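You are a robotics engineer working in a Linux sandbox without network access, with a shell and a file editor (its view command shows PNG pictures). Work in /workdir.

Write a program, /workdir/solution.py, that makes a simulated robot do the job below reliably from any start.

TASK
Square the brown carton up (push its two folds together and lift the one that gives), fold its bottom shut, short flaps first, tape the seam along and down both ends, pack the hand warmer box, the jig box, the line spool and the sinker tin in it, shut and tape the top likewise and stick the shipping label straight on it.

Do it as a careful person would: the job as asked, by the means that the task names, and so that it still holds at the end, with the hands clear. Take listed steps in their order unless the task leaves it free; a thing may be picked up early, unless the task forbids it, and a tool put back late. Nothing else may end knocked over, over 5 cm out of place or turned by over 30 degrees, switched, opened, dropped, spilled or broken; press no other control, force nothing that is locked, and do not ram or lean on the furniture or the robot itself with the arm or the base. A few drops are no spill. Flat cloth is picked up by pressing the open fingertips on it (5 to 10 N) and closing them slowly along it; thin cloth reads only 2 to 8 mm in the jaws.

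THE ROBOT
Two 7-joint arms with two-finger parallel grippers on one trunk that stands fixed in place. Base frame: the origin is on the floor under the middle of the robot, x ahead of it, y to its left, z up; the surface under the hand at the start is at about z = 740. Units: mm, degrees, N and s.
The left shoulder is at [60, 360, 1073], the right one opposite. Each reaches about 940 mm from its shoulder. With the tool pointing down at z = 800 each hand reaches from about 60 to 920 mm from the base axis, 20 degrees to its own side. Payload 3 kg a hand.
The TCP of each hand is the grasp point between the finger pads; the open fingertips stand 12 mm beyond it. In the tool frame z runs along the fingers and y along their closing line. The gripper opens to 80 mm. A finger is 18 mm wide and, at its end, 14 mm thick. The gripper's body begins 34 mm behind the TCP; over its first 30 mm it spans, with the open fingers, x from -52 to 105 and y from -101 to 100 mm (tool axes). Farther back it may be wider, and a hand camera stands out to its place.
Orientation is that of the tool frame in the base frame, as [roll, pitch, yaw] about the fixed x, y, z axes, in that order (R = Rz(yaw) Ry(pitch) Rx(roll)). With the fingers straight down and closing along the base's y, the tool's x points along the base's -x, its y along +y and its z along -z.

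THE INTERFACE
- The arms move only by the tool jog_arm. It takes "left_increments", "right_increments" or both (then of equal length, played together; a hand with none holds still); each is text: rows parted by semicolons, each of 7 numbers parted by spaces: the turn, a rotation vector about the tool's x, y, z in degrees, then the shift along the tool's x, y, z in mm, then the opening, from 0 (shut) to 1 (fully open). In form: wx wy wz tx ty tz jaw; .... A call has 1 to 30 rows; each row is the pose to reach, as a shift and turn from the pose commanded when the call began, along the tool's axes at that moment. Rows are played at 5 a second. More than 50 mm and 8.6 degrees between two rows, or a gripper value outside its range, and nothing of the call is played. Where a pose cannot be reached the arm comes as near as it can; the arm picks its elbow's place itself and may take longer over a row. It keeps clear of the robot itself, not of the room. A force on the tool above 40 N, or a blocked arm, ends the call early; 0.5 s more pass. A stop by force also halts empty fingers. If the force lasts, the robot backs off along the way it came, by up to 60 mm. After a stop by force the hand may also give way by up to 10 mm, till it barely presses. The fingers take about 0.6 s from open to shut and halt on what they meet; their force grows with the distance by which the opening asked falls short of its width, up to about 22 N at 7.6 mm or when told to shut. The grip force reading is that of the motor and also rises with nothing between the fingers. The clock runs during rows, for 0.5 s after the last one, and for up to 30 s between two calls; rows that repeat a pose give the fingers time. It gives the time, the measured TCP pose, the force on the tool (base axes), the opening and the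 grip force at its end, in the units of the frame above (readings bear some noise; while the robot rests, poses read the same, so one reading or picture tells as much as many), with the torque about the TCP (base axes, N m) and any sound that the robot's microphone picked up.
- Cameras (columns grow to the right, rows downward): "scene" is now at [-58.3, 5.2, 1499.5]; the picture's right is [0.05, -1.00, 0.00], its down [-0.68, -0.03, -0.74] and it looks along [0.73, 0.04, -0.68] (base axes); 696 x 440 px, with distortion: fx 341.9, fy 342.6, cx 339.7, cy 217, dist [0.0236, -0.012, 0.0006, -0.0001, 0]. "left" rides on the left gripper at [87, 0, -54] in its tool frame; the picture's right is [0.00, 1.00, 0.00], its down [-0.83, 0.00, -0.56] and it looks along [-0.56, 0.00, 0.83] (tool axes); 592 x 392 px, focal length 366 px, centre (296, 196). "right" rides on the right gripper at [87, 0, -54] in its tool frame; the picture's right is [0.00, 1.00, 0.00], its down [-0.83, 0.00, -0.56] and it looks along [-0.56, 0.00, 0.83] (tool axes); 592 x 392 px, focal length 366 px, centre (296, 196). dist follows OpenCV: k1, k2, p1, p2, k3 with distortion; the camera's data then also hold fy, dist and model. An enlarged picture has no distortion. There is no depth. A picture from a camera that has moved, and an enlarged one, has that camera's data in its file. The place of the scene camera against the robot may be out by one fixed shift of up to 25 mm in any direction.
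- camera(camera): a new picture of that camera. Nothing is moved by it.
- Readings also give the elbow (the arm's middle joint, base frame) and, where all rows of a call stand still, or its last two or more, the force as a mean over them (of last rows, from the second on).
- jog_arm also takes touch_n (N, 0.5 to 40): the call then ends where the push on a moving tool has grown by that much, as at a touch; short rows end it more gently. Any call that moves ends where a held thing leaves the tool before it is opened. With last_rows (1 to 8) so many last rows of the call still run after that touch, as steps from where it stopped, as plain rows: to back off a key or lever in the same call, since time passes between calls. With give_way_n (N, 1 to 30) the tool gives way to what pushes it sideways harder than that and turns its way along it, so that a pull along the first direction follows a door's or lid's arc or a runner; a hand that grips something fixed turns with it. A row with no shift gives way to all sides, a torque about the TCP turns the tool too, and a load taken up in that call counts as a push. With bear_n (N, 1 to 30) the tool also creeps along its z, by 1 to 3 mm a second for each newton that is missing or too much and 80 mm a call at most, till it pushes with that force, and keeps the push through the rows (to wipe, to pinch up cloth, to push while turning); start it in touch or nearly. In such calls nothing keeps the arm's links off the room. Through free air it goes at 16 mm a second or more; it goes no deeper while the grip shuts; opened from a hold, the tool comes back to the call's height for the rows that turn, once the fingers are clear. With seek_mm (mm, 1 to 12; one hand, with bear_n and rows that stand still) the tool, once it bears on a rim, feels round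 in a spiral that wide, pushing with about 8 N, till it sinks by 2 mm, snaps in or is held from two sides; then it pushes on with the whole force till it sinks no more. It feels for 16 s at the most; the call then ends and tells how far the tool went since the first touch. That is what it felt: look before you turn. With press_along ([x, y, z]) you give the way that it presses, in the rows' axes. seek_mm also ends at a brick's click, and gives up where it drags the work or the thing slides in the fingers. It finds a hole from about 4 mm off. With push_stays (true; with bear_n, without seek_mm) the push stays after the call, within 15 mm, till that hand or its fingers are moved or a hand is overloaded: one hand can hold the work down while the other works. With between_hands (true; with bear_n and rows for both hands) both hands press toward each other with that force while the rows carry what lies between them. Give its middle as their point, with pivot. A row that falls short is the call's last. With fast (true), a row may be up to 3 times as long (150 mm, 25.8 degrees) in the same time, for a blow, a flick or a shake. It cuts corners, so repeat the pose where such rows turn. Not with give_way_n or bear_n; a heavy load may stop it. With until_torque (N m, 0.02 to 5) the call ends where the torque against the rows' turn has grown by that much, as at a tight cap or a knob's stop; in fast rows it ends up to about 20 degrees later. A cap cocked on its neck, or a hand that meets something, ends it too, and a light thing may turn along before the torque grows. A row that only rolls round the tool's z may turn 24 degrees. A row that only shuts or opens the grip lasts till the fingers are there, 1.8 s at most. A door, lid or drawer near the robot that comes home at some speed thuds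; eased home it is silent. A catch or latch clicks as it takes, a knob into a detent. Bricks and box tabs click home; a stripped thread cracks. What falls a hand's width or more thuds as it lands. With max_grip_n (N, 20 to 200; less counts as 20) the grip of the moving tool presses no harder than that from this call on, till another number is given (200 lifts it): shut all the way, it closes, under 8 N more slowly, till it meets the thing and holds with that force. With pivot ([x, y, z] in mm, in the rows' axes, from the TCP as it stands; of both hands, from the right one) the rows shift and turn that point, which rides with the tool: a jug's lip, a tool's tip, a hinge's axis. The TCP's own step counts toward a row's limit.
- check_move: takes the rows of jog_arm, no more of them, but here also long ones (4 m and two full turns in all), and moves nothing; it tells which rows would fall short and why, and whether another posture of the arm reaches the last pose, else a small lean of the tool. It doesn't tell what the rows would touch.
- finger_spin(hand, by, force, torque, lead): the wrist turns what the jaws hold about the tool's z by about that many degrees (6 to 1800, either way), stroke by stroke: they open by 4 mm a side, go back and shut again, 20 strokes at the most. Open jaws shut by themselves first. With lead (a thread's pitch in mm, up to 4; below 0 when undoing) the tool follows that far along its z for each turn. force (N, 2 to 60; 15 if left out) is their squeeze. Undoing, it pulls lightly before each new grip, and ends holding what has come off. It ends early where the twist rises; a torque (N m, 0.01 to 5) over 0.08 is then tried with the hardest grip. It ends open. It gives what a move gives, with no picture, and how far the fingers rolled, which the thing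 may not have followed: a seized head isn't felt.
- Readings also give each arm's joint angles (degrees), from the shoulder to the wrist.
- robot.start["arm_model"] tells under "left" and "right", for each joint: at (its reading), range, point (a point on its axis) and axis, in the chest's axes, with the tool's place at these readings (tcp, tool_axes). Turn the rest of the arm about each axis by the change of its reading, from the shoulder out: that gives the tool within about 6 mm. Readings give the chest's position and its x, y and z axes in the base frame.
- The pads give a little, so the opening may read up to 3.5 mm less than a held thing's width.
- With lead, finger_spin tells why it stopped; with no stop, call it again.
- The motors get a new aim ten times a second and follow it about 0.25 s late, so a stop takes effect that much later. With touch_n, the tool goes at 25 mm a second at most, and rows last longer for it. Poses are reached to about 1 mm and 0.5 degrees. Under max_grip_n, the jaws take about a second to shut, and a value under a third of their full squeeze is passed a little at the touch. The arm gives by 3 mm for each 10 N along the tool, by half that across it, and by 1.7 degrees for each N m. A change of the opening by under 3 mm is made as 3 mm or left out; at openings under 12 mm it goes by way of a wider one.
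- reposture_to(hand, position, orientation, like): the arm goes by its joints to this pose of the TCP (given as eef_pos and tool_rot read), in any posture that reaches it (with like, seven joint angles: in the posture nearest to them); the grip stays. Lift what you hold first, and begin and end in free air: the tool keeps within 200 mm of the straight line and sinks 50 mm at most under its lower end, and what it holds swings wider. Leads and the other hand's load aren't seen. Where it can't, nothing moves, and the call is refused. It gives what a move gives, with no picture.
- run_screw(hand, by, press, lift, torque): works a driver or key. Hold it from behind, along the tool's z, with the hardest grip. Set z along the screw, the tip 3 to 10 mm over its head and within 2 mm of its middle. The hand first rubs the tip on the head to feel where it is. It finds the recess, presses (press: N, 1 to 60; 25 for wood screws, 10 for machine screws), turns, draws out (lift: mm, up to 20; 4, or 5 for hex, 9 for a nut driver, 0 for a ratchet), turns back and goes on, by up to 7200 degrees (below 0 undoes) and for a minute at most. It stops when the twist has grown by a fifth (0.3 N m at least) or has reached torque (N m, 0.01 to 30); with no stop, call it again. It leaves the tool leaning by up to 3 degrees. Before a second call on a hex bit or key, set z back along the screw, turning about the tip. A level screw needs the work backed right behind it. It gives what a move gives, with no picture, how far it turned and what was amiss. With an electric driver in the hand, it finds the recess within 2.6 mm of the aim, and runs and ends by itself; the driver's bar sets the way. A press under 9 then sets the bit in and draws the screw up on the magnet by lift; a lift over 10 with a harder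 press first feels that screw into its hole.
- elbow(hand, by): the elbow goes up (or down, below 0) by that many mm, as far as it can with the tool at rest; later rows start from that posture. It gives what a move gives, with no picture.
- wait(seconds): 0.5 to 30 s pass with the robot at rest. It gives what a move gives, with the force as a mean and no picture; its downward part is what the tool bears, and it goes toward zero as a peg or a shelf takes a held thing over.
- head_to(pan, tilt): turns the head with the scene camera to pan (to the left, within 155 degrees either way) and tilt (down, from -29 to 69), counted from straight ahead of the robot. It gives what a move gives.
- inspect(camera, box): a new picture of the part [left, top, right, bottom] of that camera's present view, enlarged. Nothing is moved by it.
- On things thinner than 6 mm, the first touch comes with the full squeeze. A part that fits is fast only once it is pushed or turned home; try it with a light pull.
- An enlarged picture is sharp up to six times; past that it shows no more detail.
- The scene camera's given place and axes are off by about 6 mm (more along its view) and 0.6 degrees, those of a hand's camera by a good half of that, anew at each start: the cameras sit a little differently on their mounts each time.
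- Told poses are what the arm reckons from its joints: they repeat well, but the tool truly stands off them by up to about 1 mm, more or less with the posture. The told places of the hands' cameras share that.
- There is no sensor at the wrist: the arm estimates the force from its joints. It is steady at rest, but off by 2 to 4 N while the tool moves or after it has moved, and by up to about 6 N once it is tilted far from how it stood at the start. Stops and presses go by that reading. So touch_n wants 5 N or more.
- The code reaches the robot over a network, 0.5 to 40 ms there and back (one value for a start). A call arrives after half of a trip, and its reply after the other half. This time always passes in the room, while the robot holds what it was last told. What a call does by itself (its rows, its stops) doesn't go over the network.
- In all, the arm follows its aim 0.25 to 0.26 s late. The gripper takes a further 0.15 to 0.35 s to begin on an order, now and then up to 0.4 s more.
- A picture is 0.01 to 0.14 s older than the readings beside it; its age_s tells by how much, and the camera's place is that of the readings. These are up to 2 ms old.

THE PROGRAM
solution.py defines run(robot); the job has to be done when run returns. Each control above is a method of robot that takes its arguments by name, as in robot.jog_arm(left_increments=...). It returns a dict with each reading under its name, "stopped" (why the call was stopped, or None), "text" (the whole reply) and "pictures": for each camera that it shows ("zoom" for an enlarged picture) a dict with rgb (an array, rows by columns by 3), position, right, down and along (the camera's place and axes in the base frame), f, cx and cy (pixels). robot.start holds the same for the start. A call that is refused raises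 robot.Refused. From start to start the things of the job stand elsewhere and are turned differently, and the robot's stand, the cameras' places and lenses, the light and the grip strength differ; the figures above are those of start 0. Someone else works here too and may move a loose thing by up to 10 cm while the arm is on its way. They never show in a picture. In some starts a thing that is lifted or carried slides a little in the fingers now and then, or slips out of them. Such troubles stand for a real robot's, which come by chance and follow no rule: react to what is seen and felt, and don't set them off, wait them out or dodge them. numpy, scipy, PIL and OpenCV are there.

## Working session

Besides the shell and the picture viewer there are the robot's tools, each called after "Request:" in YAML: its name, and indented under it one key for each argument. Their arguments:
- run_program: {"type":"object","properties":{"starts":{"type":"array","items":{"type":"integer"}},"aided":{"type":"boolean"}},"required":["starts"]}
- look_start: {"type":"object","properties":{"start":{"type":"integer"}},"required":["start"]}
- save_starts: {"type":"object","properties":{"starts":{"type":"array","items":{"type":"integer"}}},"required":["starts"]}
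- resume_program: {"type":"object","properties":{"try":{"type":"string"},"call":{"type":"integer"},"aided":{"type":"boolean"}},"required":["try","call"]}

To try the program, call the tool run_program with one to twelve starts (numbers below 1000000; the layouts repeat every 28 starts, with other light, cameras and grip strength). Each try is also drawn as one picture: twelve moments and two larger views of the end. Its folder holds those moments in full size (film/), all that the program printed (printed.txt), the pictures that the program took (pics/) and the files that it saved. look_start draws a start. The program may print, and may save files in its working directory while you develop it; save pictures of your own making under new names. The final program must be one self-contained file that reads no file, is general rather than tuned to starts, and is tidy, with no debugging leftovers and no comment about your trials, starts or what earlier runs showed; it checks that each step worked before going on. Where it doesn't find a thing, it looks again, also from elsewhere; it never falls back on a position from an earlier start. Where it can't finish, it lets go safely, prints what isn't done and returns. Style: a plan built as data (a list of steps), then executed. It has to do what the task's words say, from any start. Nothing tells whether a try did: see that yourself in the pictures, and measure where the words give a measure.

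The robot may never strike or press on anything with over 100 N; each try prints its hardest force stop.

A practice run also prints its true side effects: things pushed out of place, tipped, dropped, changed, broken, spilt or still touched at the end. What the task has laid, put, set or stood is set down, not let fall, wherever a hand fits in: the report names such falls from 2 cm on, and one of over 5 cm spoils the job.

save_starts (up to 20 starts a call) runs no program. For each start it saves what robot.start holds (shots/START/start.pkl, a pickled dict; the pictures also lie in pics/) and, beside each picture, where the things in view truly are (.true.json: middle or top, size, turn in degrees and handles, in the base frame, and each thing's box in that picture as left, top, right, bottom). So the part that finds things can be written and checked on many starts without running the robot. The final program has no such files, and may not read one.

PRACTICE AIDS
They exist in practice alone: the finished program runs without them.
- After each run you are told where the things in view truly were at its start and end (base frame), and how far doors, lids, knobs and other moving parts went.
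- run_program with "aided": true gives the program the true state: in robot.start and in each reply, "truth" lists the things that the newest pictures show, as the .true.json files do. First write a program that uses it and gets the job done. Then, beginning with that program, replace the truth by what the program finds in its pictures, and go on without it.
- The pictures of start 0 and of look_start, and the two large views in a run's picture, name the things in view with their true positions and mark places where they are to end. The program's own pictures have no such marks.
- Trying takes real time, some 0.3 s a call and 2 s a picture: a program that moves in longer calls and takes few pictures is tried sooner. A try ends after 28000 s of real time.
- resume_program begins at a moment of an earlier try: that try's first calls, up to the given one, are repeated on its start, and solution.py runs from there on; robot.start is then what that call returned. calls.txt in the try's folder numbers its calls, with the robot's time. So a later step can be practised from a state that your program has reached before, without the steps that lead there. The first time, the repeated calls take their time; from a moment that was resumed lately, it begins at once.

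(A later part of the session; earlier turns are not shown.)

```bash
cd /workdir && python - <<'E'
import glob
from PIL import Image, ImageDraw
ds=sorted(glob.glob('runs/120_*'),key=lambda d:int(d.split('start')[-1]))
ims=[]
for d in ds:
    fs=sorted(glob.glob(d+'/pics/*scene.png'),key=lambda f:int(f.split('/')[-1].split('_')[0]))
    f=sorted(glob.glob(d+'/film/*.png'))[-1]
    i=Image.open(f).convert('RGB')
    print(d,f,i.size,fs[-1] if fs else None)
    ims.append((d,i))
w,h=600,400
W=Image.new('RGB',(w*3,h*4))
for k,(d,i) in enumerate(ims):
    j=i.resize((w,h),Image.LANCZOS); ImageDraw.Draw(j).text((3,3),d.split('_')[-1],fill='yellow')
    W.paste(j,(w*(k%3),h*(k//3)))
W.save('pics/m_c.png')
E
for d in runs/120_*; do cmp $d/solution.py solution.py; echo "== $d"; cat $d/printed.txt; done
```

```text
runs/120_start155 runs/120_start155/film/11_1183s.png (640, 400) runs/120_start155/pics/007_scene.png
runs/120_start164 runs/120_start164/film/11_1140s.png (640, 400) runs/120_start164/pics/008_scene.png
runs/120_start165 runs/120_start165/film/11_1387s.png (640, 400) runs/120_start165/pics/007_scene.png
runs/120_start166 runs/120_start166/film/11_1120s.png (640, 400) runs/120_start166/pics/008_scene.png
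runs/120_start167 runs/120_start167/film/11_1053s.png (640, 400) runs/120_start167/pics/007_scene.png
runs/120_start168 runs/120_start168/film/11_1162s.png (640, 400) runs/120_start168/pics/007_scene.png
runs/120_start169 runs/120_start169/film/11_1095s.png (640, 400) runs/120_start169/pics/007_scene.png
runs/120_start170 runs/120_start170/film/11_1139s.png (640, 400) runs/120_start170/pics/007_scene.png
runs/120_start171 runs/120_start171/film/11_1061s.png (640, 400) runs/120_start171/pics/007_scene.png
runs/120_start172 runs/120_start172/film/11_1169s.png (640, 400) runs/120_start172/pics/007_scene.png
runs/120_start173 runs/120_start173/film/11_1166s.png (640, 400) runs/120_start173/pics/007_scene.png
runs/120_start174 runs/120_start174/film/11_1066s.png (640, 400) runs/120_start174/pics/007_scene.png
== runs/120_start155
tape the bottom: stopped (right hand): the held thing left the tool; the commanded pose is now the measured one
The carton is packed, taped and labelled.
== runs/120_start164
tape the top: stopped in row 4 (right hand): the held thing left the tool; the commanded pose is now the measured one
The carton is packed, taped and labelled.
== runs/120_start165
pack the line spool: stopped (left hand): the held thing left the tool; the commanded pose is now the measured one
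tape the top: stopped (right hand): the held thing left the tool; the commanded pose is now the measured one
The carton is packed, taped and labelled.
== runs/120_start166
The carton is packed, taped and labelled.
== runs/120_start167
The carton is packed, taped and labelled.
== runs/120_start168
The carton is packed, taped and labelled.
== runs/120_start169
The carton is packed, taped and labelled.
== runs/120_start170
The carton is packed, taped and labelled.
== runs/120_start171
The carton is packed, taped and labelled.
== runs/120_start172
pack the jig box: stopped in row 4 (left hand): the held thing left the tool; the commanded pose is now the measured one
The carton is packed, taped and labelled.
== runs/120_start173
square the carton up: stopped in row 4 (left hand): the held thing left the tool; the commanded pose is now the measured one
The carton is packed, taped and labelled.
== runs/120_start174
The carton is packed, taped and labelled.
```

View /workdir/pics/m_c.png

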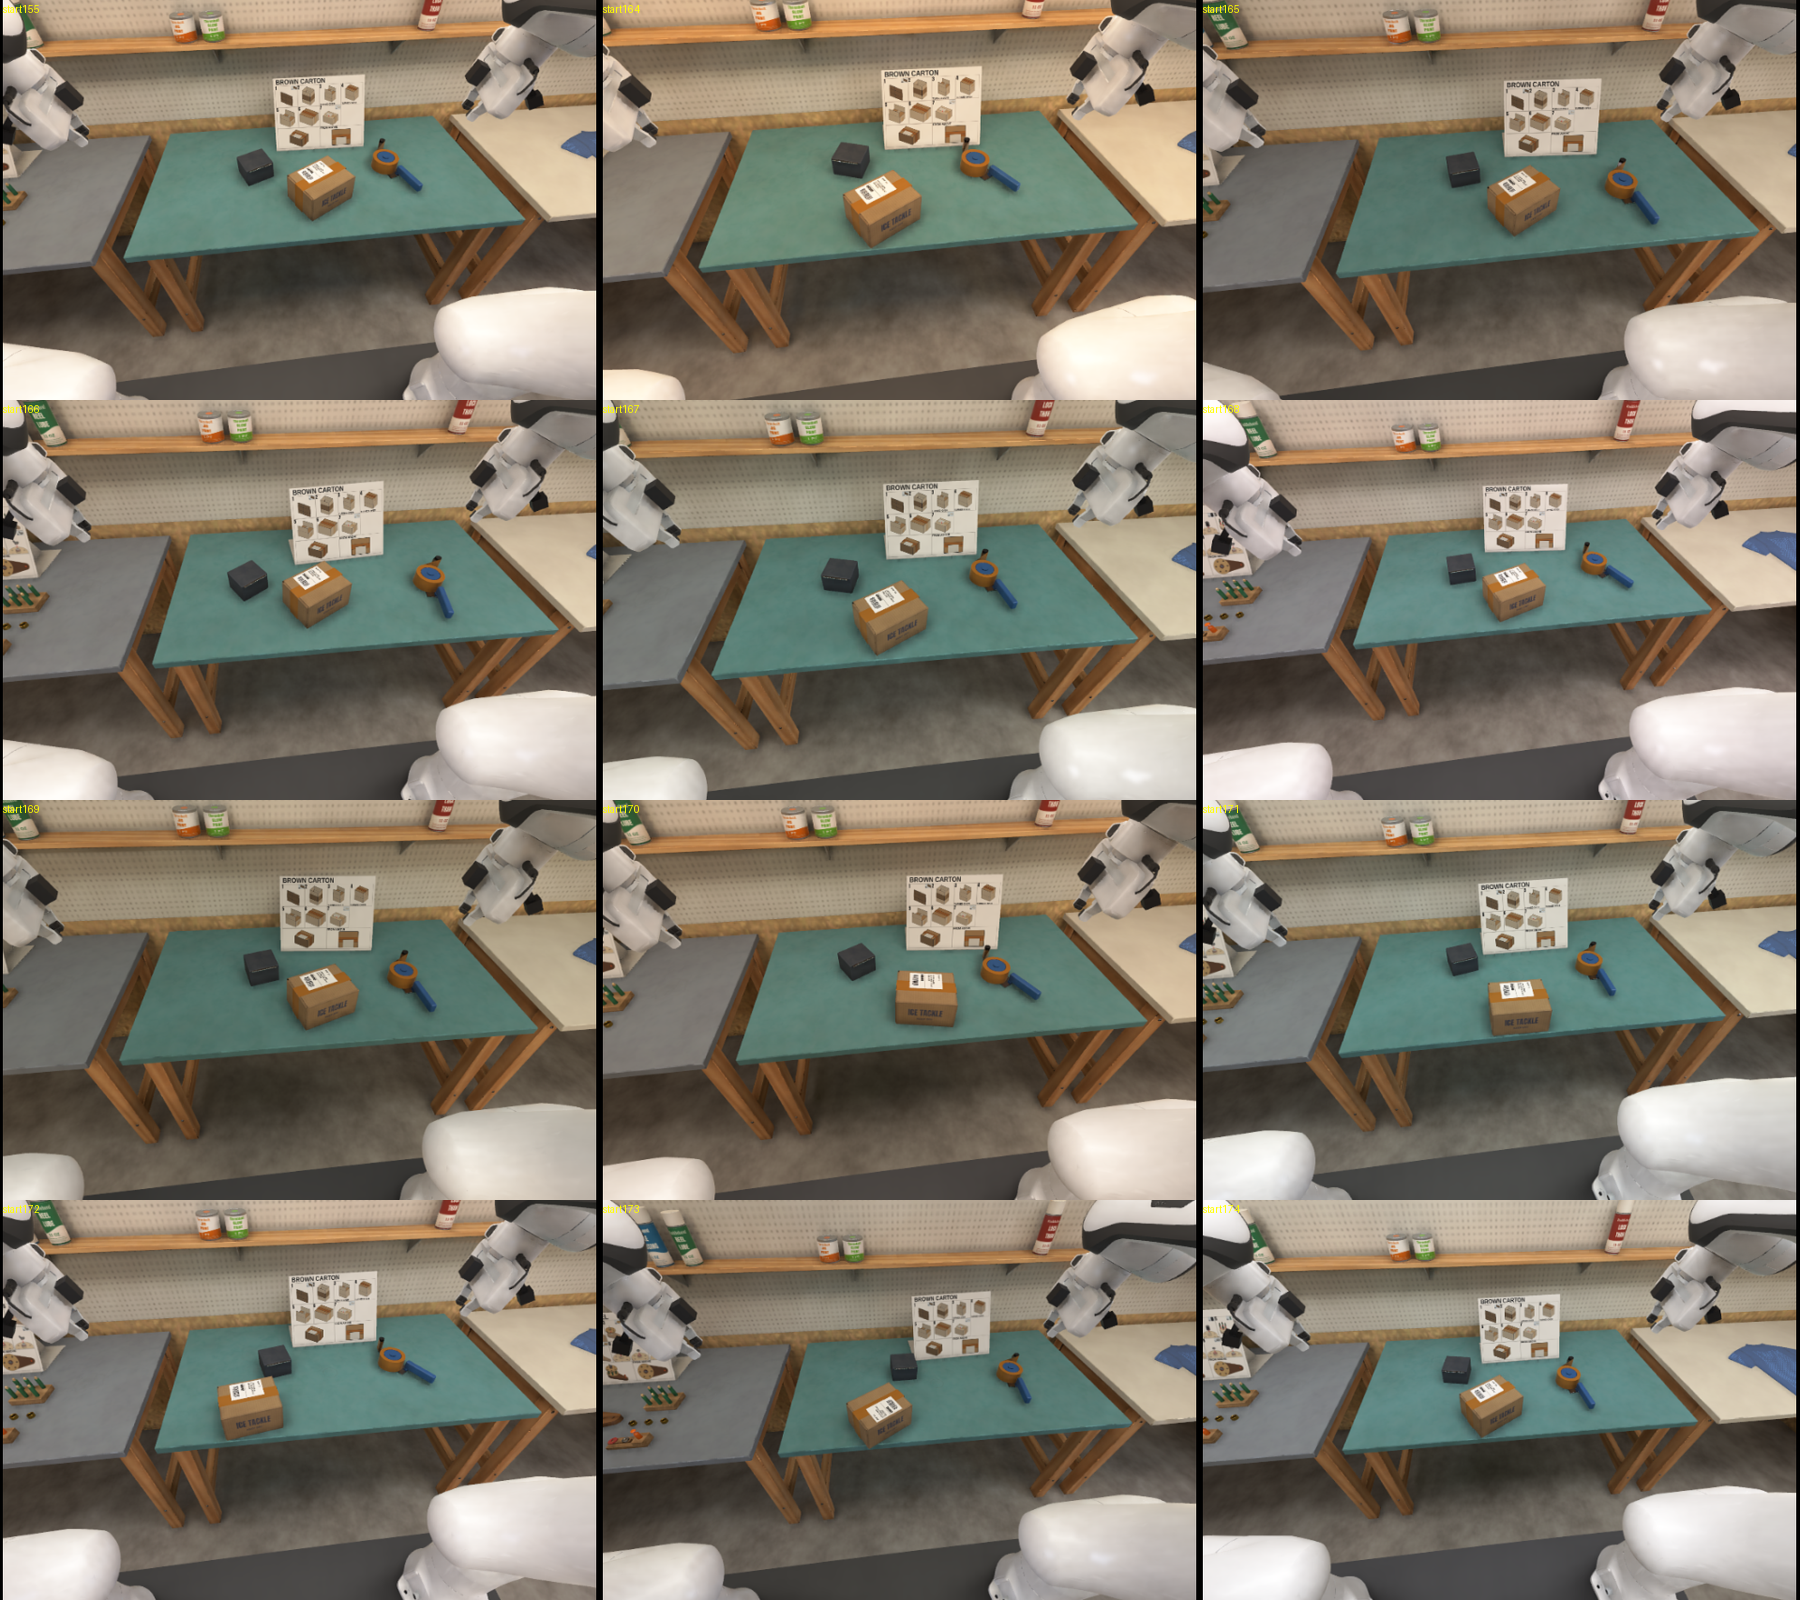

